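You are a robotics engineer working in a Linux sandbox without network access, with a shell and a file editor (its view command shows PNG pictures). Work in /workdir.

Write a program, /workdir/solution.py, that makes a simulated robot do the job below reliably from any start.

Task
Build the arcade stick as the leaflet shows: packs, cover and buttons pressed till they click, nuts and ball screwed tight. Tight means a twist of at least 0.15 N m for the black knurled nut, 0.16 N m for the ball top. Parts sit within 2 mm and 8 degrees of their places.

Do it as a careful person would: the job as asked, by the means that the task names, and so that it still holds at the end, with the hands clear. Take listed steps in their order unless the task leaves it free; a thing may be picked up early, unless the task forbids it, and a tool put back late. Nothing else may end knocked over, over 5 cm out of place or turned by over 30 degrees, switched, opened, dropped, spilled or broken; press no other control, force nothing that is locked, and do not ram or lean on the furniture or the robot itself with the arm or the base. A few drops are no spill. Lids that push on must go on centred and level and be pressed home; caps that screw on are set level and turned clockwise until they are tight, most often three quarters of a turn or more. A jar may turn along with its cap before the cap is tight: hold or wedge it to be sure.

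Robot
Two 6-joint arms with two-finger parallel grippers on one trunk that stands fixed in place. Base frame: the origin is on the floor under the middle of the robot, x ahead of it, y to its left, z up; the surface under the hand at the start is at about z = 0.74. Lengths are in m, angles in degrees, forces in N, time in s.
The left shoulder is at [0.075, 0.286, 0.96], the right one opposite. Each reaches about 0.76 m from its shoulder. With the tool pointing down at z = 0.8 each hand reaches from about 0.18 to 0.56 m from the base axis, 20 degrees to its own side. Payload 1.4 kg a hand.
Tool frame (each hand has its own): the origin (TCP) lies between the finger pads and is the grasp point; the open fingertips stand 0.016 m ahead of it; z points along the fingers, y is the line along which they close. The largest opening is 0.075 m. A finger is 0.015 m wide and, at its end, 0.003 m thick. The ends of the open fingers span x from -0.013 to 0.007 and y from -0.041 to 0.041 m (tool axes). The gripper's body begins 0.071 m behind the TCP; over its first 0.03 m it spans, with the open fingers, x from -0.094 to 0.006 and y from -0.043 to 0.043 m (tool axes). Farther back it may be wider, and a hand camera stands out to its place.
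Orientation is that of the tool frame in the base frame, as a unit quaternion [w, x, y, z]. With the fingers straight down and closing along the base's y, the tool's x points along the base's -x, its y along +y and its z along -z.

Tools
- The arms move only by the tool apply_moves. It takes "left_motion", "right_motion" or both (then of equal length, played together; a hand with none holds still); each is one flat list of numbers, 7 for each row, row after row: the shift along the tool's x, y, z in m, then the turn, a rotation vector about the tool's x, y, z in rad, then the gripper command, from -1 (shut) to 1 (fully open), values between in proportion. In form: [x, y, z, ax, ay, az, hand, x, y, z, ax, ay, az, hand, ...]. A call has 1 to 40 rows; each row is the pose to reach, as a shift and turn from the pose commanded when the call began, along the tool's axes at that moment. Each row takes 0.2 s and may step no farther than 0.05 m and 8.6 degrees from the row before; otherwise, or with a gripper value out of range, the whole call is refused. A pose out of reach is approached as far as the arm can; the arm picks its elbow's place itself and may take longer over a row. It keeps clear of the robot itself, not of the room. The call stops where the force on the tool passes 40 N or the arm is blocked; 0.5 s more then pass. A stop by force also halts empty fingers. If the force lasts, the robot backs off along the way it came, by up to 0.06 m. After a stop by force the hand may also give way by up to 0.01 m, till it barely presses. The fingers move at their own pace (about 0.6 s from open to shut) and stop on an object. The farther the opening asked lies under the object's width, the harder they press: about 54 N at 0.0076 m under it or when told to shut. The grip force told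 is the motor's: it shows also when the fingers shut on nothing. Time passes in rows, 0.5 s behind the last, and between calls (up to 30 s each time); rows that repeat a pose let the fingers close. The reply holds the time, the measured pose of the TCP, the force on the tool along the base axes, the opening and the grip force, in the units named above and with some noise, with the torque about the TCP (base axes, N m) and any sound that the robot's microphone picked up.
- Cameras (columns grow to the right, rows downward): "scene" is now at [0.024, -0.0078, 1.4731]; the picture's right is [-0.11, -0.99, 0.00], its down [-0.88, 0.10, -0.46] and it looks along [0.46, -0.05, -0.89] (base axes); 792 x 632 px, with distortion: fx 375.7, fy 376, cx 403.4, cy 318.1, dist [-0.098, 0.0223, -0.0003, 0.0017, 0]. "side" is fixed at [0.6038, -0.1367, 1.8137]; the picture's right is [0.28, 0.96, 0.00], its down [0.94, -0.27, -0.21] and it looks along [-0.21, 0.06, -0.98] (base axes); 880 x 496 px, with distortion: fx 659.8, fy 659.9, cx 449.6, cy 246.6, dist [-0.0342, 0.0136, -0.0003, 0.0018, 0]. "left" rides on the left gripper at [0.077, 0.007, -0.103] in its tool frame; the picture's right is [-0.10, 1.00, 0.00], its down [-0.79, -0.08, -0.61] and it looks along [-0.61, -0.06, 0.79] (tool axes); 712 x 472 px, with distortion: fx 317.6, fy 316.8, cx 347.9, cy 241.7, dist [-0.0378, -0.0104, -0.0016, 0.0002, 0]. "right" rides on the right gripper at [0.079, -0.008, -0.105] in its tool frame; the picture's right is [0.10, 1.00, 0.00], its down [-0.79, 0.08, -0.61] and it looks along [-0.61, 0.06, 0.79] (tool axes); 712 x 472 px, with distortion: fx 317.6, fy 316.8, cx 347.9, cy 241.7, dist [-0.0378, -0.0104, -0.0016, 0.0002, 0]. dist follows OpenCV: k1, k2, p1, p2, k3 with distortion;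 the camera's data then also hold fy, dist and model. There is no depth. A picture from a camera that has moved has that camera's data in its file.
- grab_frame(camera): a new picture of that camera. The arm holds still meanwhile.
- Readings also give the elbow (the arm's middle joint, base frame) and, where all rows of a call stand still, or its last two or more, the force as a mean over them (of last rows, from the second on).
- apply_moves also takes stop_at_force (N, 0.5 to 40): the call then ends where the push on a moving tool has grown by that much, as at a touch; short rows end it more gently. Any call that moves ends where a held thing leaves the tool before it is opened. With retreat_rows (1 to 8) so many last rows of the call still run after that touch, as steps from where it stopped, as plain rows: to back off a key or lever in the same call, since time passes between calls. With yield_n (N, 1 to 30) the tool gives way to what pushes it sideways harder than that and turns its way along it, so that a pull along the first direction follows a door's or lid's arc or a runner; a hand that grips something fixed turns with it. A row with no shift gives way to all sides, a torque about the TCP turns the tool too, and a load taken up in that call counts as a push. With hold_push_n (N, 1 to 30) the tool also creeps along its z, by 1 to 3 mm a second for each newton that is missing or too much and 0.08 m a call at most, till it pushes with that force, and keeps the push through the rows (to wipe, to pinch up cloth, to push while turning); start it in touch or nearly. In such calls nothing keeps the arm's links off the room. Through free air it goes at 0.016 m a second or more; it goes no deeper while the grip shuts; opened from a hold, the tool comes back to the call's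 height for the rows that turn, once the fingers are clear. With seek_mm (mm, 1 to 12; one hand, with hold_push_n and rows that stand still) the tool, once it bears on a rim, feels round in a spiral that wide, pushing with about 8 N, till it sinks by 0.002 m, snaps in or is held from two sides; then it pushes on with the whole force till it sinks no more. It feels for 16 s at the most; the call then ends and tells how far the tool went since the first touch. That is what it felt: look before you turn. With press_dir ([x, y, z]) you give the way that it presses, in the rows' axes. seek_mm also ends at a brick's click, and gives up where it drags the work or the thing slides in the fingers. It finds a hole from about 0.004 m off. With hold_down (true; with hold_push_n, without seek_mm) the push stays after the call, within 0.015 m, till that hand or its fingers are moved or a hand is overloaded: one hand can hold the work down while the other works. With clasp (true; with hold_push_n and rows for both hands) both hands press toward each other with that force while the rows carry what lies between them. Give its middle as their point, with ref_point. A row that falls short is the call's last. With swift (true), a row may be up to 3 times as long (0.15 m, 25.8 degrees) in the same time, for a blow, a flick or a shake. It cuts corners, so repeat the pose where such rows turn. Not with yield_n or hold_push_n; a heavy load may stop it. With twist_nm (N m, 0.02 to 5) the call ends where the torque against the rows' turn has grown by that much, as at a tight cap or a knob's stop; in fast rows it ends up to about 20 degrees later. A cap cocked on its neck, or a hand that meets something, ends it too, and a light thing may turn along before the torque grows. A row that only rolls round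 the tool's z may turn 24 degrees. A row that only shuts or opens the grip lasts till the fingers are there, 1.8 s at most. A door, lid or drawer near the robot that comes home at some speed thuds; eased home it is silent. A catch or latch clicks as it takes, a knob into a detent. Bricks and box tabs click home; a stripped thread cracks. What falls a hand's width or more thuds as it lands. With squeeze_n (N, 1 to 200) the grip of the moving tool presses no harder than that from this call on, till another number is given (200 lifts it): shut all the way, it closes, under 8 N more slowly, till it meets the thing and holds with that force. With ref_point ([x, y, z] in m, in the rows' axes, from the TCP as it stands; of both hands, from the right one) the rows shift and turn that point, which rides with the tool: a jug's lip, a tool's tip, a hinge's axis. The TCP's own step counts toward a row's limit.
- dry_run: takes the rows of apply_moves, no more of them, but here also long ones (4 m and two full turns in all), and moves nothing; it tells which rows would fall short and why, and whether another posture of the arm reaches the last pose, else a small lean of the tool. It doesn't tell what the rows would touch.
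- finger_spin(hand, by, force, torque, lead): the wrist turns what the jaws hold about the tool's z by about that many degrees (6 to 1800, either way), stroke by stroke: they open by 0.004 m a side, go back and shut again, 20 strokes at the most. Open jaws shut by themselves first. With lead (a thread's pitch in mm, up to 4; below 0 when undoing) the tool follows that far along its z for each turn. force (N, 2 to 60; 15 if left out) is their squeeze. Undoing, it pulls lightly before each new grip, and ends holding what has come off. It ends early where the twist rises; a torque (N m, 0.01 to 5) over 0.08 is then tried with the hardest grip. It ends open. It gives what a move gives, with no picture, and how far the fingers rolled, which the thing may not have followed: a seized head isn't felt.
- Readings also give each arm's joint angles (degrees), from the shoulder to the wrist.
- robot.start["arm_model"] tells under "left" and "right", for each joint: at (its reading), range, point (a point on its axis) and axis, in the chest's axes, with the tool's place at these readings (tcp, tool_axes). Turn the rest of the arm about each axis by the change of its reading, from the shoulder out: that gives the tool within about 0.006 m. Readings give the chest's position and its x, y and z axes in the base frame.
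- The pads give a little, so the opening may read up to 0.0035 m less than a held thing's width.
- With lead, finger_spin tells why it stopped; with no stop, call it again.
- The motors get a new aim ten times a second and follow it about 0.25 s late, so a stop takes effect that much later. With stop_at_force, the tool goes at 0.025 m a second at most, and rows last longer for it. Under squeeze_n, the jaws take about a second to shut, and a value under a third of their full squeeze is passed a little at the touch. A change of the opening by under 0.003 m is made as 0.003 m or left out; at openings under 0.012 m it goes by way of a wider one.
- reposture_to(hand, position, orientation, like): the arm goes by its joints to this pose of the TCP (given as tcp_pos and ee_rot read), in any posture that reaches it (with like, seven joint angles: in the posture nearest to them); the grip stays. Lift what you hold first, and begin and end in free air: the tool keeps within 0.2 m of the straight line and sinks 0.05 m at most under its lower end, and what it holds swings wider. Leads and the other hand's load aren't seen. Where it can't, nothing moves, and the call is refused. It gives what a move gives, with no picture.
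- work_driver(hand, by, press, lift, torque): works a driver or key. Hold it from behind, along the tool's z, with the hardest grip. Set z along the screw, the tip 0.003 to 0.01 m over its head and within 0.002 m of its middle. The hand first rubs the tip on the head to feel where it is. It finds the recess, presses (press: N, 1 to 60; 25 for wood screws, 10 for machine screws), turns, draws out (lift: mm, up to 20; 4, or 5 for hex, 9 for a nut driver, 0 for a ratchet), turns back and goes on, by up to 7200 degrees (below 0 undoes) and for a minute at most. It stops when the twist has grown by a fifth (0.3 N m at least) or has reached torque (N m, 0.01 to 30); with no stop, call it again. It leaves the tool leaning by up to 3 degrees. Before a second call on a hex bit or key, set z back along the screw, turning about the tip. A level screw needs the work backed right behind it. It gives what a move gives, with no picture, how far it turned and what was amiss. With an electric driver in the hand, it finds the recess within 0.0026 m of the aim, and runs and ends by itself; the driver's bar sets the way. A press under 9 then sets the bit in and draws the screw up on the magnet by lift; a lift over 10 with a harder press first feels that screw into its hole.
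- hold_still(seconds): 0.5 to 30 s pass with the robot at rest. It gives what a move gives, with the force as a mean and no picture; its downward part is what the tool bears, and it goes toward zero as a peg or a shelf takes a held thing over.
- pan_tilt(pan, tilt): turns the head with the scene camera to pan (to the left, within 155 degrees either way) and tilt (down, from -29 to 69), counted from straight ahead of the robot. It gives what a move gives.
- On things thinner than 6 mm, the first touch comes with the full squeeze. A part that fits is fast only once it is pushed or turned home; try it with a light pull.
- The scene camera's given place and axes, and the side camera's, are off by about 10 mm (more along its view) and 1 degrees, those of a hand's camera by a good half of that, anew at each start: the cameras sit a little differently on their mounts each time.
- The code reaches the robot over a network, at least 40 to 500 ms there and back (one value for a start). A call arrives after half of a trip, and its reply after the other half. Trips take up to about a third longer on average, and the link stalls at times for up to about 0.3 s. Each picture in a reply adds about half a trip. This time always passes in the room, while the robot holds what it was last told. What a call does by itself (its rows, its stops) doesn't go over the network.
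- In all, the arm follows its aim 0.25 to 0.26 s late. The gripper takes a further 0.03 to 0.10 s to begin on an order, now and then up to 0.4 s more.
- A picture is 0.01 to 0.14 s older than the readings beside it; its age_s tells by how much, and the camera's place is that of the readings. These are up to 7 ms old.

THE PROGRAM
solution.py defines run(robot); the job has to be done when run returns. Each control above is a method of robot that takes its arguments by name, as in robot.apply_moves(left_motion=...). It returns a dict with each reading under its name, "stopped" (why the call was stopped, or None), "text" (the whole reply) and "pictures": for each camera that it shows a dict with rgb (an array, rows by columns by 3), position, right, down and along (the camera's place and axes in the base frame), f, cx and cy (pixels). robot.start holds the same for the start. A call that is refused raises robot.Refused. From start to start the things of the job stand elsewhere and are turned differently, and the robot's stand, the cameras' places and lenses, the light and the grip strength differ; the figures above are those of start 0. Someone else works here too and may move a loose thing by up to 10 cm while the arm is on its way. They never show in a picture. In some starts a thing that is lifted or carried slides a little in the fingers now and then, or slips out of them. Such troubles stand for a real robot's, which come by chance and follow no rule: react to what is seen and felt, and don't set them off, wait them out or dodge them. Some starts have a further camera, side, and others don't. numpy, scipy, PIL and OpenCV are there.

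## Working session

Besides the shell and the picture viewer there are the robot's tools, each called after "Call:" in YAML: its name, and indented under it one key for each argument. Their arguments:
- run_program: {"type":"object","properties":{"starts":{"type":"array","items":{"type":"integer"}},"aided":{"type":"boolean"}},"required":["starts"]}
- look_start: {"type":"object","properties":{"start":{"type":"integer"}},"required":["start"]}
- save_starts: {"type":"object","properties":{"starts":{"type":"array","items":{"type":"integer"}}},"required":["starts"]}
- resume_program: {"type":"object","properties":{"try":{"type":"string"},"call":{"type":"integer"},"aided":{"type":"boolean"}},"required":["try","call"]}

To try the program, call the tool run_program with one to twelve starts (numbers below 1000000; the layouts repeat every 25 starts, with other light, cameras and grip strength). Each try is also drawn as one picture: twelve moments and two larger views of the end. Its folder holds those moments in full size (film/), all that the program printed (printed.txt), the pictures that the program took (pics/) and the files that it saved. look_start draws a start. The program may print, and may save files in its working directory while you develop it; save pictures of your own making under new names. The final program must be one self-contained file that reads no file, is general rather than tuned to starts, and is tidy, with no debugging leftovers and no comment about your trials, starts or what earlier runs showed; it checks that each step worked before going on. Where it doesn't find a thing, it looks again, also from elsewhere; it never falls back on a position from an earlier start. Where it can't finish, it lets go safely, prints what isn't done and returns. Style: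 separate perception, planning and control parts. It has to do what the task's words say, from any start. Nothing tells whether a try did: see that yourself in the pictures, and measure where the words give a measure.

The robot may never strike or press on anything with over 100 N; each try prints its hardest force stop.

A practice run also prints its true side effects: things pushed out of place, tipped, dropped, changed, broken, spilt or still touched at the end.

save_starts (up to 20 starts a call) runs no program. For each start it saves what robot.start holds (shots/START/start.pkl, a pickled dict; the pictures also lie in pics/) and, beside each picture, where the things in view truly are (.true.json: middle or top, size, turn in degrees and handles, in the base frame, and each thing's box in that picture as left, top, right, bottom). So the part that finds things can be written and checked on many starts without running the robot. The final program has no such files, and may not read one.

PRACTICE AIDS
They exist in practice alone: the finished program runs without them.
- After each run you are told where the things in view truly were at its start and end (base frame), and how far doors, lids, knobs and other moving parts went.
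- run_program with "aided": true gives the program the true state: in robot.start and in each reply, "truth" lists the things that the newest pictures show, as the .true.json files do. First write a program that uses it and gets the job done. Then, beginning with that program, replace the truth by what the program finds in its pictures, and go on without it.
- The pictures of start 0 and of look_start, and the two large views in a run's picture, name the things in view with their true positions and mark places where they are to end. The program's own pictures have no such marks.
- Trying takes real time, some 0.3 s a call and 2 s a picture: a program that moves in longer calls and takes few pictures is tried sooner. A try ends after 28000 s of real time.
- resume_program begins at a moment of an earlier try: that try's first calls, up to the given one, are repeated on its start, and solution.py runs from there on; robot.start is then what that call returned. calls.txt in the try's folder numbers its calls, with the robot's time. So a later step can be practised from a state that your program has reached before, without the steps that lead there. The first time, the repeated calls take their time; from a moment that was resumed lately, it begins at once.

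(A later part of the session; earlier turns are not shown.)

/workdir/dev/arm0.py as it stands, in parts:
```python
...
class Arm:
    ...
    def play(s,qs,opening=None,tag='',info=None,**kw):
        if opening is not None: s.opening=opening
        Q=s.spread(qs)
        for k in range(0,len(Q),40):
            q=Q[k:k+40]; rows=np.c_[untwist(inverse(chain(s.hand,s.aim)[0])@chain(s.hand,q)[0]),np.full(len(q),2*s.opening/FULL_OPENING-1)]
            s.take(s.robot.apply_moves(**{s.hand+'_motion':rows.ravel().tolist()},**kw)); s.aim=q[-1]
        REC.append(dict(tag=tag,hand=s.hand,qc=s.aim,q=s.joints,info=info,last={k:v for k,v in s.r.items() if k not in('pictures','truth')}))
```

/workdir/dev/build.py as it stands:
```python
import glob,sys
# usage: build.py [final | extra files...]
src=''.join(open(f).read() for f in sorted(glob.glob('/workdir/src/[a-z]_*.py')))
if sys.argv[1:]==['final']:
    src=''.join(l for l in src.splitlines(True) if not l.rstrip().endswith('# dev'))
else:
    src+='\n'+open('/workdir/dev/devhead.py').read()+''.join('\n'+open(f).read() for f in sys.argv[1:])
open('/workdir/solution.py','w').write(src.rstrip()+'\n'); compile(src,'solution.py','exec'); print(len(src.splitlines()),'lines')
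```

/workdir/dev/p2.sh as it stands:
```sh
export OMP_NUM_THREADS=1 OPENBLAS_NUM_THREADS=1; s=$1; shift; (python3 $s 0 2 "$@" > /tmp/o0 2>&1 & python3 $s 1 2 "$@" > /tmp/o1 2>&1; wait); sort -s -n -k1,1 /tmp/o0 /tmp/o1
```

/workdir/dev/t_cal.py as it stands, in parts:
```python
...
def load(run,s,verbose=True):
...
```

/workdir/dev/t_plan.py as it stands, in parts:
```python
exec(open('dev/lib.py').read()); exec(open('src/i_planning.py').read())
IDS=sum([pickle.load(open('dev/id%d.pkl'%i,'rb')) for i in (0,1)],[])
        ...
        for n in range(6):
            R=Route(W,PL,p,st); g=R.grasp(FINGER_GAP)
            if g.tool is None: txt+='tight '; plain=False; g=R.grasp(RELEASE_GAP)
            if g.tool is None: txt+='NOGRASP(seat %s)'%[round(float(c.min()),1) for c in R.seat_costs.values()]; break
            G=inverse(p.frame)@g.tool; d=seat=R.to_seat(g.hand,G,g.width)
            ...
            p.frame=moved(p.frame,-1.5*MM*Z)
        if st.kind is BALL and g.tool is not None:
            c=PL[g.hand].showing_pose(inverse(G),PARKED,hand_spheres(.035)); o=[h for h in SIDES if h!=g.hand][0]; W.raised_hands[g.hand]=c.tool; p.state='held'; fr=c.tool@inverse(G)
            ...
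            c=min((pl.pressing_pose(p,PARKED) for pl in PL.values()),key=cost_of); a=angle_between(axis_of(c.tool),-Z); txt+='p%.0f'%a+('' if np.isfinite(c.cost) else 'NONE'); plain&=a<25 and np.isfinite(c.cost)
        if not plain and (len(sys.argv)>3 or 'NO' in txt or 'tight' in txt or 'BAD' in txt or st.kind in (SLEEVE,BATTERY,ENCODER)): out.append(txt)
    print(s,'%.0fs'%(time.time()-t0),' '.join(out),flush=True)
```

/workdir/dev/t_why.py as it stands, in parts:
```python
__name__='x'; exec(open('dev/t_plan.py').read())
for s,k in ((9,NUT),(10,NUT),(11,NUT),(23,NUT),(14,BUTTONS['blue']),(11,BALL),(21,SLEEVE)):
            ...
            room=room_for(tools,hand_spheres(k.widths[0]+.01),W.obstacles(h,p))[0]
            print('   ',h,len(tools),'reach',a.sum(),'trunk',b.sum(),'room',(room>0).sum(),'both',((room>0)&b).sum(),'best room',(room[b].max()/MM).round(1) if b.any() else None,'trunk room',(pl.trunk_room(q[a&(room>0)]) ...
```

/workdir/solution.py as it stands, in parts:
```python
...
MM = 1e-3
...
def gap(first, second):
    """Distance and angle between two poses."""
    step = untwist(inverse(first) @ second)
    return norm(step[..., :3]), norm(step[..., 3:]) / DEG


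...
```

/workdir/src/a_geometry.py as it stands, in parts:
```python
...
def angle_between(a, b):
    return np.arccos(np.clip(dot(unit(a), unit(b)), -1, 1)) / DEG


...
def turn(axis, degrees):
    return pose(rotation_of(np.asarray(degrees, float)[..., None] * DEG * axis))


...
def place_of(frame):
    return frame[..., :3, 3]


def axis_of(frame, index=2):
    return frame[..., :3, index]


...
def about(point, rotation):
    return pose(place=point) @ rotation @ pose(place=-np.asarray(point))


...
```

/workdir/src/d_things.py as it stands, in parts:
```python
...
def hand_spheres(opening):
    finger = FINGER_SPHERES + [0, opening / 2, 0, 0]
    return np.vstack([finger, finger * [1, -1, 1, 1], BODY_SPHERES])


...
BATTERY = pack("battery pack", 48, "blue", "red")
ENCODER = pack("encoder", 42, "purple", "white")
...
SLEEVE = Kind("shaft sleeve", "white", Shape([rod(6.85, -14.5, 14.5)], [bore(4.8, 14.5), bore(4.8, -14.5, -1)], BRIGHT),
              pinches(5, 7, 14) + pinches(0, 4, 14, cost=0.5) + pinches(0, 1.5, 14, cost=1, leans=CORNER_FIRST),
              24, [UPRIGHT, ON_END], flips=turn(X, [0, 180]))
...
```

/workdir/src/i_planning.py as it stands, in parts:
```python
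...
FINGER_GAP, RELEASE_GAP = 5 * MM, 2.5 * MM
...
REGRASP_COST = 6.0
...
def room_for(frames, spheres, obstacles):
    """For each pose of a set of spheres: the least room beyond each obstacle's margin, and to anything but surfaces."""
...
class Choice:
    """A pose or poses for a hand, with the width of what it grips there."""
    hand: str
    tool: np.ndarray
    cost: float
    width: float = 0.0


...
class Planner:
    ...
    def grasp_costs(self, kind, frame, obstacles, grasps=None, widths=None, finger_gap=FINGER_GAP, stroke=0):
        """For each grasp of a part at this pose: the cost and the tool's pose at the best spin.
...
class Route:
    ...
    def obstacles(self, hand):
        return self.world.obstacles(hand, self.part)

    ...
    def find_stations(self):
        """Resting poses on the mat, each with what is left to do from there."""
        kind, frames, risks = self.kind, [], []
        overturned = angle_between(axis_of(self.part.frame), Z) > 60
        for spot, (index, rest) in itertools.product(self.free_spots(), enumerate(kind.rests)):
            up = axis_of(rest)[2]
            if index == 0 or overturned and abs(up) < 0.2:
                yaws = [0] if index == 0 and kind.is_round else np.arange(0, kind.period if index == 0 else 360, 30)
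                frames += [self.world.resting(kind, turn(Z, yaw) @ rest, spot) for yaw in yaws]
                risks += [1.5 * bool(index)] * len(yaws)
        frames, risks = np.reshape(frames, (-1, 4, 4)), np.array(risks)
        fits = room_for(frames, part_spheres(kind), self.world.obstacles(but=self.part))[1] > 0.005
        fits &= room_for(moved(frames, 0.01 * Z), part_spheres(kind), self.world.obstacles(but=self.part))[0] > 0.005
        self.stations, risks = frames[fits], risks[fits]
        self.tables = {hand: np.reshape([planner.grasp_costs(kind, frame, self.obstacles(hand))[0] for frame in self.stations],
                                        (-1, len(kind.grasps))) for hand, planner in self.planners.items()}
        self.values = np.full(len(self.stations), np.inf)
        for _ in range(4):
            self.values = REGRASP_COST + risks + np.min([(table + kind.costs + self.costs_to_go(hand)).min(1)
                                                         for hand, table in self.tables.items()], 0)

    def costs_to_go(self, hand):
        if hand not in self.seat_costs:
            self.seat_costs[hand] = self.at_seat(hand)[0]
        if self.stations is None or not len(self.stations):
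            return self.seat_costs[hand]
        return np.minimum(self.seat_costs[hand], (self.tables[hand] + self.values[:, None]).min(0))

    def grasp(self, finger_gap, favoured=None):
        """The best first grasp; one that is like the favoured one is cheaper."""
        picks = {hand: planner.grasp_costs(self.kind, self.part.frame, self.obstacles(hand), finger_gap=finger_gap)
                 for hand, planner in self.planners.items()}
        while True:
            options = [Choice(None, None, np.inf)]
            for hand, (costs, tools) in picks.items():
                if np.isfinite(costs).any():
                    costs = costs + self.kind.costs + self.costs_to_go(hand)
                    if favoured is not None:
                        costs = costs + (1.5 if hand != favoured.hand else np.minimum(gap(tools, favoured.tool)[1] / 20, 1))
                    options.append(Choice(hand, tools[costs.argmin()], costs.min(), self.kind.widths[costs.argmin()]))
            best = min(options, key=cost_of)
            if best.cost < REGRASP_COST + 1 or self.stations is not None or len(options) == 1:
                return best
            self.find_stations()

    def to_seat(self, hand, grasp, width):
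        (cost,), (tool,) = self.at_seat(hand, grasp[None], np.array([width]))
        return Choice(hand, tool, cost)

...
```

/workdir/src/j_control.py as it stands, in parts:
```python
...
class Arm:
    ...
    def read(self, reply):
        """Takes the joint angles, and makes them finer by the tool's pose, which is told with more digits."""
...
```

```bash
cd /workdir && python3 - <<'E'
def sub(f,a,b,n=1):
    s=open(f).read(); assert s.count(a)>=1,(f,a); open(f,'w').write(s.replace(a,b) if n==0 else s.replace(a,b,n))
P='src/i_planning.py'
s=open(P).read(); i=s.index('    def grasp(self, finger_gap'); j=s.index('    def to_seat')
s=s[:i]+'''    def grasp(self, favoured=None):
        """The best first grasp, or None. Where none fits, the fingers open less, or shut askew and so turn the part."""
        for finger_gap, skews in ((FINGER_GAP, [0]), (RELEASE_GAP, [0]), *((FINGER_GAP, [-skew, skew]) for skew in (15, 30, 45, 60))):
            picks = [(hand, skew, *planner.grasp_costs(self.kind, about(place_of(self.part.frame), turn(Z, skew)) @ self.part.frame,
                                                       self.obstacles(hand), finger_gap=finger_gap))
                     for hand, planner in self.planners.items() for skew in skews]
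            picks = [pick for pick in picks if np.isfinite(pick[2]).any()]
            while picks:
                best = min((self.best_of(*pick, finger_gap, favoured) for pick in picks), key=cost_of)
                if best.cost < REGRASP_COST + 1 or self.stations is not None:
                    if np.isfinite(best.cost):
                        return best
                    break
                self.find_stations()
        return None

    def best_of(self, hand, skew, costs, tools, finger_gap, favoured):
        """Of one hand's grasps, the one with the cheapest way on; those like the favoured one are cheaper."""
        costs = costs + self.kind.costs + self.costs_to_go(hand)
        if favoured is not None:
            costs = costs + (1.5 if hand != favoured.hand else np.minimum(gap(tools, favoured.tool)[1] / 20, 1))
        best = costs.argmin()
        width = self.kind.widths[best]
        return Grasp(hand, tools[best], costs[best], width, width + 2 * finger_gap, skew)

'''+s[j:]
s=s.replace('''    """A pose or poses for a hand, with the width of what it grips there."""
    hand: str
    tool: np.ndarray
    cost: float
    width: float = 0.0
''','''    """A pose, or a run of poses, for a hand."""
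    hand: str
    tool: np.ndarray
    cost: float


@dataclass
class Grasp(Choice):
    width: float
    opening: float
    skew: float
''').replace("angle_between(axis_of(self.part.frame), Z) > 60","angle_between(axis_of(self.part.frame), Z) > 15").replace("overturned and abs(up) < 0.2","overturned and up > -0.99")
open(P,'w').write(s)
sub('dev/t_plan.py','''g=R.grasp(FINGER_GAP)
            if g.tool is None: txt+='tight '; plain=False; g=R.grasp(RELEASE_GAP)
            if g.tool is None: txt''','''g=R.grasp()
            if g is not None and (g.skew or g.opening-g.width<.009): txt+='tight%d '%g.skew; plain=False; p.frame=about(place_of(p.frame),turn(Z,g.skew))@p.frame
            if g is None: txt''')
sub('dev/t_plan.py','g.tool is not None','g is not None')
sub('dev/t_plan.py',' or st.kind in (SLEEVE,BATTERY,ENCODER)'," or txt.count('>')>2")
sub('dev/t_why.py',"E_N_D" if 0 else "            print('   ',h,","            if b.any(): t=tools[b][room[b].argmax()]; sp=hand_spheres(k.widths[0]+.01); print('      ',[( [n for n,v in globals().items() if v is o.shape] or 'part',(room_for(t[None],sp,[o])[0][0]/MM).round(1)) for o in W.obstacles(h,p) if room_for(t[None],sp,[o])[0][0]<.004],'lean %.0f'%angle_between(axis_of(t),-Z))\n            print('   ',h,")
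sub('dev/t_why.py',"[n for n,v in globals().items() if v is o.shape]","[n for n,v in list(globals().items()) if v is o.shape]")
E
python3 dev/t_why.py | grep -A4 -E "538|687|637|688|217"; bash dev/p2.sh dev/t_plan.py; python3 -c "
import pickle,numpy as np
np.set_printoptions(precision=2,suppress=True)
for i in (0,1):
  for o in pickle.load(open('dev/id%d.pkl'%i,'rb')):
    if 'nut' in o['name']: print(o['s'],o['centre'],o['ttilt'],o['ok'],o['views'],o['frame'][:3,2],o['frame'][:3,3]*1000,'%.2f'%o['score'])"
```

```text
9 knurled nut [538.49 265.13 749.  ] axis [ 0.99 -0.1  -0.06] bench [138.49 255.13 -49.  ] [(107, 'lever unit'), (115, 'battery pack')]
       [(['TABLE'], np.float64(-1.7)), (['CARD'], np.float64(2.4))] lean 21
    left 464 reach 114 trunk 114 room 0 both 0 best room -1.7 trunk room None
       [(['MAT'], np.float64(-9.0)), (['TABLE'], np.float64(-11.7)), (['CASE_BODY'], np.float64(-16.4)), (['LEAFLET'], np.float64(-12.9)), ('part', np.float64(-22.5)), ('part', np.float64(-9.7))] lean 63
    right 464 reach 8 trunk 8 room 0 both 0 best room -22.5 trunk room None
--
23 knurled nut [217. 202. 750.] axis [-0.72  0.    0.69] bench [-183.   92.  -48.] [(54, 'knurled nut'), (80, 'ball top')]
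       [(['MAT'], np.float64(-1.9)), (['TABLE'], np.float64(2.8)), (['CASE_BODY'], np.float64(-21.0)), (['CASE_STUDS'], np.float64(-20.1)), ('part', np.float64(-5.0))] lean 29
    left 740 reach 158 trunk 44 room 103 both 0 best room -21.0 trunk room -22.5
       [(['MAT'], np.float64(-4.1)), (['TABLE'], np.float64(1.0)), (['CASE_BODY'], np.float64(-29.6)), (['CASE_STUDS'], np.float64(-18.3)), ('part', np.float64(-9.3))] lean 33
    right 740 reach 299 trunk 18 room 28 both 0 best room -29.6 trunk room -24.0
14 blue button [ 688.75 -418.98  758.74] axis [ 0.41 -0.03  0.91] bench [ 138.75 -328.98  -39.26] [(88, 'orange button'), (133, 'green button')]
    left 796 reach 0 trunk 0 room 511 both 0 best room None trunk room None
       [('part', np.float64(2.7)), ('part', np.float64(3.6))] lean 44
    right 796 reach 30 trunk 30 room 511 both 2 best room 2.7 trunk room 20.0
11 ball top [687. 333. 757.] axis [0. 0. 1.] bench [237. 273. -41.] [(202, 'lever unit'), (245, 'battery pack')]
       [(['TABLE'], np.float64(-2.3)), (['LEAFLET'], np.float64(0.3))] lean 36
    left 1944 reach 253 trunk 253 room 75 both 0 best room -2.3 trunk room None
    right 1944 reach 0 trunk 0 room 75 both 0 best room None trunk room None
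21 shaft sleeve [637.33 208.8  748.41] axis [ 1.    0.03 -0.03] bench [137.33 248.8  -49.59] [(104, 'lever unit'), (135, 'battery pack')]
       [(['TABLE'], np.float64(3.1)), (['CARD'], np.float64(-2.4))] lean 29
    left 1296 reach 198 trunk 198 room 0 both 0 best room -2.4 trunk room None
    right 1296 reach 0 trunk 0 room 0 both 0 best room None trunk room None
0 14s 
1 6s 
2 8s 
3 7s 
4 8s 
5 4s 
6 7s 
7 4s 
8 5s 
9 10s 
10 7s 
11 8s bal:tight0 L42>42 show z0.87 11 [l235@0]
12 9s 
13 10s 
14 10s 
15 10s 
16 4s 
17 8s 
18 8s 
19 11s 
20 6s 
21 15s sle:tight0 L38>53 
22 5s 
23 4s 
24 9s 
5 [0.245, 0.438, 0.748] 15 True 1 [-0.01  0.35  0.94] [-155.66  377.84  -50.5 ] 1.76
5 [0.245, 0.438, 0.748] 15 True 2 [-0.03  0.23  0.97] [-155.14  378.36  -51.11] 1.26
9 [0.539, 0.264, 0.751] 90 True 1 [ 0.99 -0.1  -0.03] [138.52 255.25 -46.69] 1.69
9 [0.539, 0.264, 0.751] 90 True 2 [ 0.99 -0.1  -0.06] [138.49 255.13 -49.  ] 1.15
11 [0.267, 0.116, 0.75] 47 True 1 [ 0.01 -0.46  0.89] [-185.42   56.31  -51.49] 1.74
11 [0.267, 0.116, 0.75] 47 True 2 [-0.67 -0.06  0.74] [-184.23   55.56  -49.03] 1.34
15 [0.266, 0.046, 0.748] 15 True 1 [-0.33 -0.02  0.95] [-184.57   35.76  -50.46] 1.86
15 [0.266, 0.046, 0.748] 15 True 2 [-0.28 -0.03  0.96] [-184.63   35.82  -49.89] 1.26
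19 [0.315, 0.185, 0.749] 27 True 1 [-0.41  0.3   0.86] [-185.89  224.99  -48.34] 1.87
19 [0.315, 0.185, 0.749] 27 True 2 [-0.3   0.26  0.92] [-185.87  224.96  -48.81] 1.35
19 [0.313, 0.257, 0.749] 43 True 1 [-0.62  0.35  0.7 ] [-189.36  297.74  -47.83] 1.79
19 [0.313, 0.257, 0.749] 43 True 2 [-0.62  0.36  0.7 ] [-189.19  297.79  -47.68] 1.24
2 [0.316, -0.162, 0.748] 14 True 1 [-0.35  0.03  0.94] [-185.   -272.1   -50.26] 2.05
2 [0.316, -0.162, 0.748] 14 True 2 [-0.31  0.01  0.95] [-185.13 -272.04  -50.26] 1.29
10 [0.212, 0.037, 0.749] 43 True 1 [-0.61  0.27  0.74] [-187.99   76.11  -48.8 ] 1.73
12 [0.317, 0.095, 0.75] 51 True 1 [-0.74  0.09  0.66] [-183.88  134.61  -48.03] 1.51
12 [0.317, 0.095, 0.75] 51 True 2 [-0.75  0.09  0.66] [-183.9   134.61  -48.13] 1.06
12 [0.317, -0.119, 0.75] 50 True 1 [-0.74 -0.    0.67] [-183.1   -79.96  -46.71] 1.62
12 [0.317, -0.119, 0.75] 50 True 2 [-0.78  0.04  0.63] [-183.44  -79.72  -48.  ] 1.35
24 [0.263, 0.171, 0.751] 90 True 1 [-1.    0.   -0.06] [-188.43  109.91  -44.6 ] 1.58
24 [0.263, 0.171, 0.751] 90 True 2 [-1.   -0.01 -0.01] [-188.07  110.34  -47.15] 1.15
```

```bash
cd /workdir && ls -la . src dev && wc -l src/*.py && cat build.py && cat dev/devhead.py
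```

```text
.:
total 120
drwxr-xr-x  9 agent agent  4096 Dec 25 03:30 .
drwxr-xr-x 22 root  root   4096 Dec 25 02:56 ..
drwxr-xr-x  2 agent agent  4096 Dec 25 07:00 dev
drwxr-xr-x  2 agent agent  4096 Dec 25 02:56 pics
drwxr-xr-x 54 agent agent  4096 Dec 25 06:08 runs
drwxr-xr-x 27 agent agent  4096 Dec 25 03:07 shots
-rw-r--r--  1 agent agent 82740 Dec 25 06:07 solution.py
drwxr-xr-x  2 agent agent  4096 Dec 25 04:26 src
drwxr-xr-x  3 agent agent  4096 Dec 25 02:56 start0
drwxr-xr-x  3 agent agent  4096 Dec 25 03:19 v

dev:
total 1076
drwxr-xr-x 2 agent agent   4096 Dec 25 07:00 .
drwxr-xr-x 9 agent agent   4096 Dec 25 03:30 ..
-rw-r--r-- 1 agent agent   1600 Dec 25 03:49 arm0.py
-rw-r--r-- 1 agent agent   4566 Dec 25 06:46 balls.pkl
-rw-r--r-- 1 agent agent   1756 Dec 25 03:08 base0.py
-rw-r--r-- 1 agent agent    495 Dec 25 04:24 build.py
-rw-r--r-- 1 agent agent 355334 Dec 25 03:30 cal.pkl
-rw-r--r-- 1 agent agent   1452 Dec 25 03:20 cam0.py
-rw-r--r-- 1 agent agent   6139 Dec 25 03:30 caseba.py
-rw-r--r-- 1 agent agent   2625 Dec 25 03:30 core0.py
-rw-r--r-- 1 agent agent   2362 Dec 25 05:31 devhead.py
-rw-r--r-- 1 agent agent 407694 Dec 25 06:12 dry.pkl
-rw-r--r-- 1 agent agent    647 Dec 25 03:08 e1.py
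-rw-r--r-- 1 agent agent   1803 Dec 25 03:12 e2.py
-rw-r--r-- 1 agent agent   2073 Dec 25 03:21 e3.py
-rw-r--r-- 1 agent agent   2691 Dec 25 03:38 e4.py
-rw-r--r-- 1 agent agent   2473 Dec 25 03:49 e5.py
-rw-r--r-- 1 agent agent   2383 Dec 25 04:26 e6.py
-rw-r--r-- 1 agent agent   8835 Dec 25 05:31 e7.py
-rw-r--r-- 1 agent agent   1049 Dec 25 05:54 e8.py
-rw-r--r-- 1 agent agent   1236 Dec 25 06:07 e9.py
-rw-r--r-- 1 agent agent   2311 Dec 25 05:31 fake.py
-rw-r--r-- 1 agent agent   5358 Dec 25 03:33 fingba.py
-rw-r--r-- 1 agent agent  19548 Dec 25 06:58 id0.pkl
-rw-r--r-- 1 agent agent  17345 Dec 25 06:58 id1.pkl
-rw-r--r-- 1 agent agent   1728 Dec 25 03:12 kin0.py
-rw-r--r-- 1 agent agent   3408 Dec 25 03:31 kinfit.py
-rw-r--r-- 1 agent agent   3429 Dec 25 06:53 lib.py
-rw-r--r-- 1 agent agent    844 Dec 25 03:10 mont.py
-rw-r--r-- 1 agent agent    176 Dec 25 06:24 p2.sh
-rw-r--r-- 1 agent agent    426 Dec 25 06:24 t_all.py
-rw-r--r-- 1 agent agent    282 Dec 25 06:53 t_ball.py
-rw-r--r-- 1 agent agent    946 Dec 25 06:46 t_ball0.py
-rw-r--r-- 1 agent agent   2339 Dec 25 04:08 t_cal.py
-rw-r--r-- 1 agent agent   1322 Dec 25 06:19 t_col.py
-rw-r--r-- 1 agent agent   3790 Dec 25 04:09 t_dims.py
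-rw-r--r-- 1 agent agent    820 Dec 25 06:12 t_dry.py
-rw-r--r-- 1 agent agent   1054 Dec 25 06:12 t_dry2.py
-rw-r--r-- 1 agent agent   1504 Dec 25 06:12 t_dry3.py
-rw-r--r-- 1 agent agent   1181 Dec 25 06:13 t_dry4.py
-rw-r--r-- 1 agent agent   1104 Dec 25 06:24 t_find.py
-rw-r--r-- 1 agent agent   1489 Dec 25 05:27 t_fric.py
-rw-r--r-- 1 agent agent    948 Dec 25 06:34 t_hyp.py
-rw-r--r-- 1 agent agent   1314 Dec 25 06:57 t_id.py
-rw-r--r-- 1 agent agent   1542 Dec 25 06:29 t_id2.py
-rw-r--r-- 1 agent agent    724 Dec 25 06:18 t_over.py
-rw-r--r-- 1 agent agent   4044 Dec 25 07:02 t_plan.py
-rw-r--r-- 1 agent agent    691 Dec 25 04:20 t_reach.py
-rw-r--r-- 1 agent agent    710 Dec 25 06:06 t_scenes.py
-rw-r--r-- 1 agent agent    672 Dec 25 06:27 t_show.py
-rw-r--r-- 1 agent agent    734 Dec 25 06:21 t_spots.py
-rw-r--r-- 1 agent agent    760 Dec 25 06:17 t_targets.py
-rw-r--r-- 1 agent agent   1659 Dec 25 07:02 t_why.py
-rw-r--r-- 1 agent agent    702 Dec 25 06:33 t_zoom.py
-rw-r--r-- 1 agent agent  65949 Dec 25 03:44 truth.pkl

src:
total 124
drwxr-xr-x 2 agent agent  4096 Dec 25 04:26 .
drwxr-xr-x 9 agent agent  4096 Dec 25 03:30 ..
-rw-r--r-- 1 agent agent  4081 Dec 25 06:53 a_geometry.py
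-rw-r--r-- 1 agent agent  3921 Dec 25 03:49 b_arm.py
-rw-r--r-- 1 agent agent  6311 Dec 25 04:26 c_shapes.py
-rw-r--r-- 1 agent agent 11916 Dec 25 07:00 d_things.py
-rw-r--r-- 1 agent agent 10114 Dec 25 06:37 e_pictures.py
-rw-r--r-- 1 agent agent  6924 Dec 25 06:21 f_calibration.py
-rw-r--r-- 1 agent agent  4690 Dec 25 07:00 g_world.py
-rw-r--r-- 1 agent agent 18923 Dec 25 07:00 h_parts.py
-rw-r--r-- 1 agent agent 19765 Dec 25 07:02 i_planning.py
-rw-r--r-- 1 agent agent 11649 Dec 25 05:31 j_control.py
-rw-r--r-- 1 agent agent  7340 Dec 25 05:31 k_job.py
   139 src/a_geometry.py
    74 src/b_arm.py
   140 src/c_shapes.py
   212 src/d_things.py
   195 src/e_pictures.py
   128 src/f_calibration.py
   101 src/g_world.py
   306 src/h_parts.py
   333 src/i_planning.py
   216 src/j_control.py
   146 src/k_job.py
  1990 totalcat: build.py: No such file or directory
```

```bash
cd /workdir && cat src/a_geometry.py src/d_things.py
```

```text
"""Builds the arcade stick that the leaflet shows.

The file has five parts: geometry and models, perception, planning, control, and the job itself.
Lengths are in metres and angles in degrees. A pose is a 4 x 4 matrix; most helpers take stacks of them.
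"""
import itertools
from collections import Counter
from dataclasses import dataclass, field

import cv2
import numpy as np
from scipy.optimize import linear_sum_assignment
from scipy.spatial.transform import Rotation

cv2.setNumThreads(1)

# ======================================================================================================================
# Geometry
# ======================================================================================================================

MM = 1e-3
DEG = np.pi / 180
X, Y, Z = np.eye(3)


def norm(v):
    return np.linalg.norm(v, axis=-1)


def unit(v):
    v = np.asarray(v, float)
    return v / np.maximum(norm(v), 1e-12)[..., None]


def dot(a, b):
    return (a * b).sum(-1)


def angle_between(a, b):
    return np.arccos(np.clip(dot(unit(a), unit(b)), -1, 1)) / DEG


def pose(rotation=np.eye(3), place=(0, 0, 0)):
    rotation, place = np.asarray(rotation, float), np.asarray(place, float)
    result = np.zeros(np.broadcast_shapes(rotation.shape[:-2], place.shape[:-1]) + (4, 4))
    result[..., :3, :3], result[..., :3, 3], result[..., 3, 3] = rotation, place, 1
    return result


def shift(x=0.0, y=0.0, z=0.0):
    return pose(place=np.stack(np.broadcast_arrays(x, y, z), -1))


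def rotation_of(vector):
    vector = np.array(vector, float)
    return Rotation.from_rotvec(vector.reshape(-1, 3)).as_matrix().reshape(vector.shape[:-1] + (3, 3))


def turn(axis, degrees):
    return pose(rotation_of(np.asarray(degrees, float)[..., None] * DEG * axis))


def twist(step):
    """The pose of a shift and a rotation vector."""
    step = np.asarray(step, float)
    return pose(rotation_of(step[..., 3:]), step[..., :3])


def untwist(frame):
    vector = Rotation.from_matrix(frame[..., :3, :3].reshape(-1, 3, 3)).as_rotvec()
    return np.concatenate([place_of(frame), vector.reshape(frame.shape[:-2] + (3,))], -1)


def place_of(frame):
    return frame[..., :3, 3]


def axis_of(frame, index=2):
    return frame[..., :3, index]


def inverse(frame):
    rotation = np.swapaxes(frame[..., :3, :3], -1, -2)
    return pose(rotation, -(rotation @ frame[..., :3, 3:])[..., 0])


def swing(frame, vectors):
    return np.asarray(vectors, float) @ np.swapaxes(frame[..., :3, :3], -1, -2)


def carry(frame, points):
    return swing(frame, points) + (place_of(frame) if frame.ndim == 2 else place_of(frame)[..., None, :])


def moved(frame, offset):
    return pose(place=offset) @ frame


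def about(point, rotation):
    return pose(place=point) @ rotation @ pose(place=-np.asarray(point))


def swing_onto(start, end):
    """The shortest turn that takes one direction to another."""
    normal = np.cross(start, end)
    normal = np.where(norm(normal)[..., None] < 1e-9, np.cross(start, [0.48, 0.6, 0.64]), normal)
    return turn(unit(normal), angle_between(start, end))


def between(first, second, shares):
    step = untwist(inverse(first) @ second)
    return first @ twist(np.multiply.outer(shares, step))


def gap(first, second):
    """Distance and angle between two poses."""
    step = untwist(inverse(first) @ second)
    return norm(step[..., :3]), norm(step[..., 3:]) / DEG


def grid(*ranges):
    return np.stack(np.meshgrid(*ranges, indexing="ij"), -1).reshape(-1, len(ranges))


def products(first, second):
    return (first.reshape(-1, 1, 4, 4) @ second.reshape(1, -1, 4, 4)).reshape(-1, 4, 4)


def circle(count):
    angles = np.arange(count) * 2 * np.pi / count
    return np.stack([np.cos(angles), np.sin(angles)], -1)


def spread_directions(count):
    """Directions that cover a sphere evenly, from straight down to straight up."""
    heights, angles = np.linspace(-1, 1, count), np.arange(count) * np.pi * (3 - np.sqrt(5))
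    return np.c_[np.sqrt(1 - heights ** 2)[:, None] * np.c_[np.cos(angles), np.sin(angles)], heights]


# ======================================================================================================================
# The hand and the things of the job (dimensions in mm)
# ======================================================================================================================

TABLE_TOP, MAT_TOP, WASHER_STAND_TOP, CASE_TOP = 0.740, 0.748, 0.7567, 0.798
FINGERTIP = 16 * MM
FINGER_RIDGE = np.array([[4.95, 2.79, 16.2], [5.09, 7.62, -11.25], [5.6, 22.1, -47.35]]) * MM
FINGER_BACK = np.array([[4.93, 0.06, 15.95], [-5.99, 0.1, 16.0], [-18.61, 0.08, 1.85], [-41.5, 1.57, -24.0]]) * MM


def finger_outline(opening):
    """The edges of the dark fingers that stand out against the room in the hand's own camera."""
    edges = []
    for side, (line, outward) in itertools.product((1, -1), ((FINGER_RIDGE, Y), (FINGER_BACK, -Y))):
        line = (line + opening / 2 * Y) * [1, side, 1]
        edges.append(edge_samples(line[:-1], line[1:], 2.5 * MM, outward=side * outward, tint=-BRIGHT, sort=MARK))
    return Shape([], edges)


def hand_hulls(opening):
    """Convex pieces that cover the fingers and the gripper's body in the hand's own camera."""
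    sections = [[(x, y, z) for x in (front, back) for y in (-0.3, thick)] for front, back, thick, z in
                ((5.3, -6.5, 3.1, 16.5), (5.5, -30, 7.9, -11), (9, -75, 30, -64))]
    fingers = [(np.vstack(sections[i:i + 2]) * MM + opening / 2 * Y) * [1, side, 1] for i in (0, 1) for side in (1, -1)]
    return fingers + [block(110, 130, -85, -58, at=(-43, 0)).corners]


def finger_spheres():
    """Spheres (x, y, z, radius) that fill the finger whose pad lies in the plane y = 0."""
    spheres = []
    for z in (14.6, 11, 6, 0, -7, -15, -25, -37, -50, -62):
        radius = np.interp(z, (-53, -11, 16), (24.7, 7.6, 2.8)) / 2
        front, back = 6 - radius, np.interp(z, (-62, -41, 2, 16), (-82, -57, -19, -6.5)) + radius
        spheres += [(x, radius, z, radius) for x in np.linspace(back, front, int((front - back) / (radius + 2.5)) + 2)]
    return np.array(spheres) * MM


FINGER_SPHERES = finger_spheres()
BODY_SPHERES = np.array([(x, y, -88, 21) for x in (-79, -56, -33, -10) for y in (-33, -11, 11, 33)]
                        + [(-44, 0, -125, 44), (-44, 0, -175, 47), (-44, 0, -235, 52), (15, 0, -120, 17),
                           (45, 0, -115, 17), (78, 0, -104, 28)]) * MM


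def hand_spheres(opening):
    finger = FINGER_SPHERES + [0, opening / 2, 0, 0]
    return np.vstack([finger, finger * [1, -1, 1, 1], BODY_SPHERES])


LARGE_HOLES = [(-4, -8), (10, -45), (10, -82), (4, -119), (-42, -8), (-28, -45), (-28, -82), (-34, -119)]
SMALL_HOLES = [(62, -45), (62, -82), (62, -119)]
BATTERY_BAY, ENCODER_BAY, COVER_PLACE, LEVER_HOLE = (62, 103), (62, 48), (62, 76.5), (-28, 92)
STUDS = [(14, 92), (-70, 92)]

CASE_HOLES = ([circle(24) * 15 + at for at in LARGE_HOLES] + [circle(24) * 12 + at for at in SMALL_HOLES]
              + [rectangle(21.6, 21.6) + LEVER_HOLE, rectangle(14.5, 24.5) + BATTERY_BAY, rectangle(14.5, 21.5) + ENCODER_BAY])
CASE_STRIPE, CASE_RIM = rectangle(2.1, 72) + (-75.8, -57.5), rectangle(95, 150)
CASE_FACE = Shape([], [*[mark(hole, 0, -BRIGHT, spacing=5) for hole in CASE_HOLES],
                       mark(CASE_STRIPE, 0, -Y, spacing=8), mark(CASE_RIM, 0, BRIGHT, spacing=8)])
CASE_BODY = Shape([block(190, 300, -50, 0)])
CASE_STUDS = Shape([block(5, 5, 0, 12, at) for at in STUDS])
CASE_RAILS = [rectangle(20, 3) + (62, y) for y in (20, 133)]

# The bench round the case, in the case's frame: the mat's and the table's outlines and what stands on them.
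CASE_AREA, MAT_AREA, TABLE_AREA = np.array([[[-95, -150], [95, 150]], [[-176, -370], [124, 370]],
                                            [[-201, -555], [330, 485]]]) * MM
MAT = Shape([block(300, 740, -58, -50, (-26, 0))], tint=-BRIGHT, spacing=10)
TABLE = Shape([block(546, 1300, -100, -58, (72, -165))], spacing=100)
PEGS = Shape([block(6, 6, -50, -41, (-64, y)) for y in (195, 315)])
STAND_FOOT, STAND_PIN, STAND_POSE = Shape([rod(10, -50, -41.5)]), Shape([rod(5.5, -41.5, -37.5)]), shift(-0.064, 0.255)
CARD = Shape([block(12, 86, -50, -4, (120, 325))])
LEAFLET, LEAFLET_POSE = Shape([block(60, 424, -10, 302, (25, 0))], spacing=100), shift(0.135, 0, -0.05) @ turn(Y, 33)
CHEST = Shape([block(320, 860, 800, 856), block(120, 120, 856, 1500)], spacing=100)
SHOULDER, PARKED_ARM = Shape([rod(58, -100, 70)], spacing=100), Shape([rod(75, -80, 300)], spacing=100)
WHOLE_HAND = Shape([block(205, 125, -320, -60, (4, 0)), block(85, 95, -60, 16, (-32, 0))], spacing=100)


ANY_LEAN = np.arange(0, 360, 7.5)
CORNER_FIRST = ANY_LEAN[abs(ANY_LEAN % 90 - 45) < 25]


def pinch(bite, leans):
    """Poses of the tool whose fingertips pass the origin by `bite` mm, turned from pointing up by `leans`."""
    return turn(Y, leans) @ shift(0.3 * bite * MM, 0, bite * MM - FINGERTIP)


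def pinches(height, bite, width, closings=np.eye(4), cost=0.0, leans=ANY_LEAN):
    """Grasps that shut on a point of a part's axis."""
    frames = shift(z=height * MM) @ products(closings, pinch(bite, leans))
    return [(frame, width * MM, cost) for frame in frames]


class Kind:
    """A sort of part: its shape, how it may be grasped, the spins that leave it as it was, and how it can rest."""

    def __init__(self, name, colour, shape, grasps, spins, rests, label=None, flips=np.eye(4)):
        self.name, self.colour, self.label, self.shape, self.rests = name, colour, label, shape, rests
        self.period, self.is_round = 360 / spins, spins > 2
        self.spins = products(flips, turn(Z, np.arange(spins) * self.period))
        frames, widths, costs = map(np.array, zip(*grasps))
        free = np.ones(len(frames), bool)
        for width in np.unique(widths):
            spheres, chosen = hand_spheres(width + 2 * MM), widths == width
            free[chosen] = (shape.distance(carry(frames[chosen], spheres[:, :3])) - spheres[:, 3]).min(1) > 0
        self.grasps, self.widths, self.costs = frames[free], widths[free], costs[free]

    def turn_between(self, first, second):
        return gap(first @ self.spins, second)[1].min()


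UPRIGHT, ON_END, ON_SIDE, UPSIDE_DOWN = np.eye(4), turn(Y, 90), turn(X, 90), turn(X, 180)
BOTH_WAYS, CROSSWISE, FLATWISE = turn(Z, [0, 180]), turn(Z, [90, 270]), turn(X, [90, 270])
TINTS = {name: np.array(tint) / 2 for name, tint in dict(
    red=(1, -0.6, -0.4), orange=(0.8, 0, -0.8), yellow=(0.45, 0.45, -0.9), green=(-0.7, 1, -0.3),
    blue=(-0.8, 0, 0.8), purple=(0.25, -0.9, 0.65), white=2 * BRIGHT).items()}


def button(colour, hole):
    pieces = [lathe((hole - 1.5, -14.5), (hole - 0.35, -12.6), (hole - 0.35, 6.5)), rod(hole + 1.45, 6.5, 9.6),
              lathe((hole - 2.7, 9.6), (hole - 2.7, 12.6), (0.7 * hole - 2, 13.9), (2, 14.5))]
    grasps = pinches(8, 4, 2 * hole + 3) + pinches(8, 7, 2 * hole + 3, cost=-0.3)
    return Kind(f"{colour} button", colour, Shape(pieces, tint=TINTS[colour]), grasps, 24, [UPRIGHT, turn(Y, 85), UPSIDE_DOWN])


def pack(name, length, colour, stripe):
    shape = Shape([block(length - 0.3, 27.5, -9, 8.8)], [mark(rectangle(4, 11) + (length / 2 - 6.2, 0), 8.8, TINTS[stripe])],
                  TINTS[colour])
    grasps = (pinches(5, 3, 28, BOTH_WAYS) + pinches(5, 3, length, CROSSWISE, 0.5) + pinches(0, 4, 28, BOTH_WAYS, 0.5)
              + pinches(0, 4, length, CROSSWISE, 1) + pinches(0, 4, 18, FLATWISE, 1)
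              + pinches(7.5, 1.5, length, CROSSWISE, 1, CORNER_FIRST))
    return Kind(name, colour, shape, grasps, 1, [UPRIGHT, ON_SIDE, inverse(ON_SIDE), UPSIDE_DOWN], stripe)


def bore(radius, z, facing=1):
    return mark(circle(16) * radius, z, -BRIGHT, facing)


BALL_RADIUS = 17.5
BATTERY = pack("battery pack", 48, "blue", "red")
ENCODER = pack("encoder", 42, "purple", "white")
COVER = Kind("bay cover", "black", Shape([block(120.6, 41.8, -7, 6.9)], spacing=4),
             [grasp for x in (0, -22, 22, -44, 44) for grasp in pinches(2, 4, 42, shift(x * MM), (x / 40) ** 2)], 2, [UPRIGHT])
LEVER = Kind("lever unit", "grey",
             Shape([block(40, 40, -34.5, -8), block(104, 54, -8, -6), rod(4.55, -6, 25.3), rod(2.6, 25.3, 34.3)],
                   [mark(circle(12) * 3 + (x, 0), -6, -BRIGHT) for x in (-42, 42)], spacing=4),
             pinches(15, 9, 9, turn(Z, np.arange(0, 180, 15))), 2, [UPRIGHT])
NUT = Kind("knurled nut", "black",
           Shape([rod(6, -7, -3), lathe((10.2, -3), (10.9, -2), (10.9, 6), (10.2, 7))], [bore(2.5, 7), bore(2.5, -7, -1)]),
           pinches(2, 5, 22) + pinches(2, 3, 22, cost=0.5), 24, [UPRIGHT, ON_END, turn(Y, 42), UPSIDE_DOWN])
SLEEVE = Kind("shaft sleeve", "white", Shape([rod(6.85, -14.5, 14.5)], [bore(4.8, 14.5), bore(4.8, -14.5, -1)], BRIGHT),
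              pinches(5, 7, 14) + pinches(0, 4, 14, cost=0.5) + pinches(0, 1.5, 14, cost=1, leans=CORNER_FIRST),
              24, [UPRIGHT, ON_END], flips=turn(X, [0, 180]))
WASHER = Kind("dust washer", "black", Shape([rod(19, -1, 1)], [mark(circle(16) * 7.5, 1, 0 * BRIGHT)]),
              pinches(0, 3.5, 38) + pinches(0, -0.3, 38, cost=3), 24, [UPRIGHT])
BALL = Kind("ball top", "red", Shape([ball(BALL_RADIUS, -17.1)], tint=TINTS["red"]),
            pinches(0, 8, 35) + pinches(0, 8, 35, turn(X, [-40, -20, 20, 40]), 0.7), 24, [UPRIGHT, ON_END])
BUTTONS = {colour: button(colour, 15) for colour in ("red", "yellow", "green", "blue")}
BUTTONS.update({colour: button(colour, 12) for colour in ("white", "orange")})
SEARCH_ORDER = [(BALL, BUTTONS["red"]), (BATTERY, BUTTONS["blue"]), (ENCODER,), (BUTTONS["green"],), (BUTTONS["yellow"],),
                (BUTTONS["orange"],), (COVER,), (BUTTONS["white"],), (LEVER,), (NUT, WASHER), (SLEEVE,)]
LOOKALIKES = [(BALL, BUTTONS["red"]), (BATTERY, BUTTONS["blue"]), (NUT, WASHER), (SLEEVE, BUTTONS["white"])]


@dataclass
class Snap:
    """A part that is pushed home till it clicks: while it is held, or afterwards with the fingertips."""
    force: float
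    while_held: bool = False


@dataclass
class Thread:
    """A part that is screwed on by about `length` degrees.

    The fingers take it at `height` on its axis with `bite` (mm). Under `squeeze` they slip a good way above the twist
    that makes it tight, and far below one that would strip it.
    """
    length: float
    tight: float
    height: float
    bite: float
    width: float
    squeeze: float


class Step:
    """One part's place on the case, and heights above that place in mm: coming down, the part meets its counterpart at
    `entry`; the hand aims as low as `lowest`, and lets go at `let_go`. It may arrive tipped up by one of `tilts`."""

    def __init__(self, kind, at, z, entry, lowest, let_go, fastening=None, yaw=0, tilts=(0,)):
        self.kind, self.fastening, self.tilts = kind, fastening, tilts
        self.seat = shift(at[0] * MM, at[1] * MM, z * MM) @ turn(Z, yaw)
        self.entry, self.lowest, self.let_go = entry * MM, lowest * MM, let_go * MM

    def arrivals(self):
        """The poses in which the part may be let go, tipped about its near lower edge."""
        hinge = carry(self.seat, self.kind.shape.corners).min(0)
        return shift(z=self.let_go) @ about(hinge, turn(Y, np.negative(self.tilts))) @ self.seat


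LEAFLET_STEPS = [
    Step(BATTERY, BATTERY_BAY, 1, 8, 2, 0, Snap(12, while_held=True), yaw=90),
    Step(ENCODER, ENCODER_BAY, 1, 8, 2, 0, Snap(12, while_held=True), yaw=90),
    Step(COVER, COVER_PLACE, 7, 10, -2, 1, Snap(26), yaw=90, tilts=(0, 5, 10, 15)),
    Step(LEVER, LEVER_HOLE, 8, 27, -3, 0),
    *[Step(NUT, at, 10, 9, 2, 5, Thread(2200, 0.15, 2, 4, 22, 200)) for at in STUDS],
    Step(SLEEVE, LEVER_HOLE, 17, 40, 10, 10),
    Step(WASHER, LEVER_HOLE, 4, 29, 7, 7),
    Step(BALL, LEVER_HOLE, 51, 9, 2, 6, Thread(2200, 0.16, 2, 9, 35, 15)),
    *[Step(BUTTONS[colour], at, -6.5, 21, 10, 10, Snap(14)) for colour, at in zip(
        "white orange white red yellow green blue green blue red yellow".split(), SMALL_HOLES + LARGE_HOLES)]]
```

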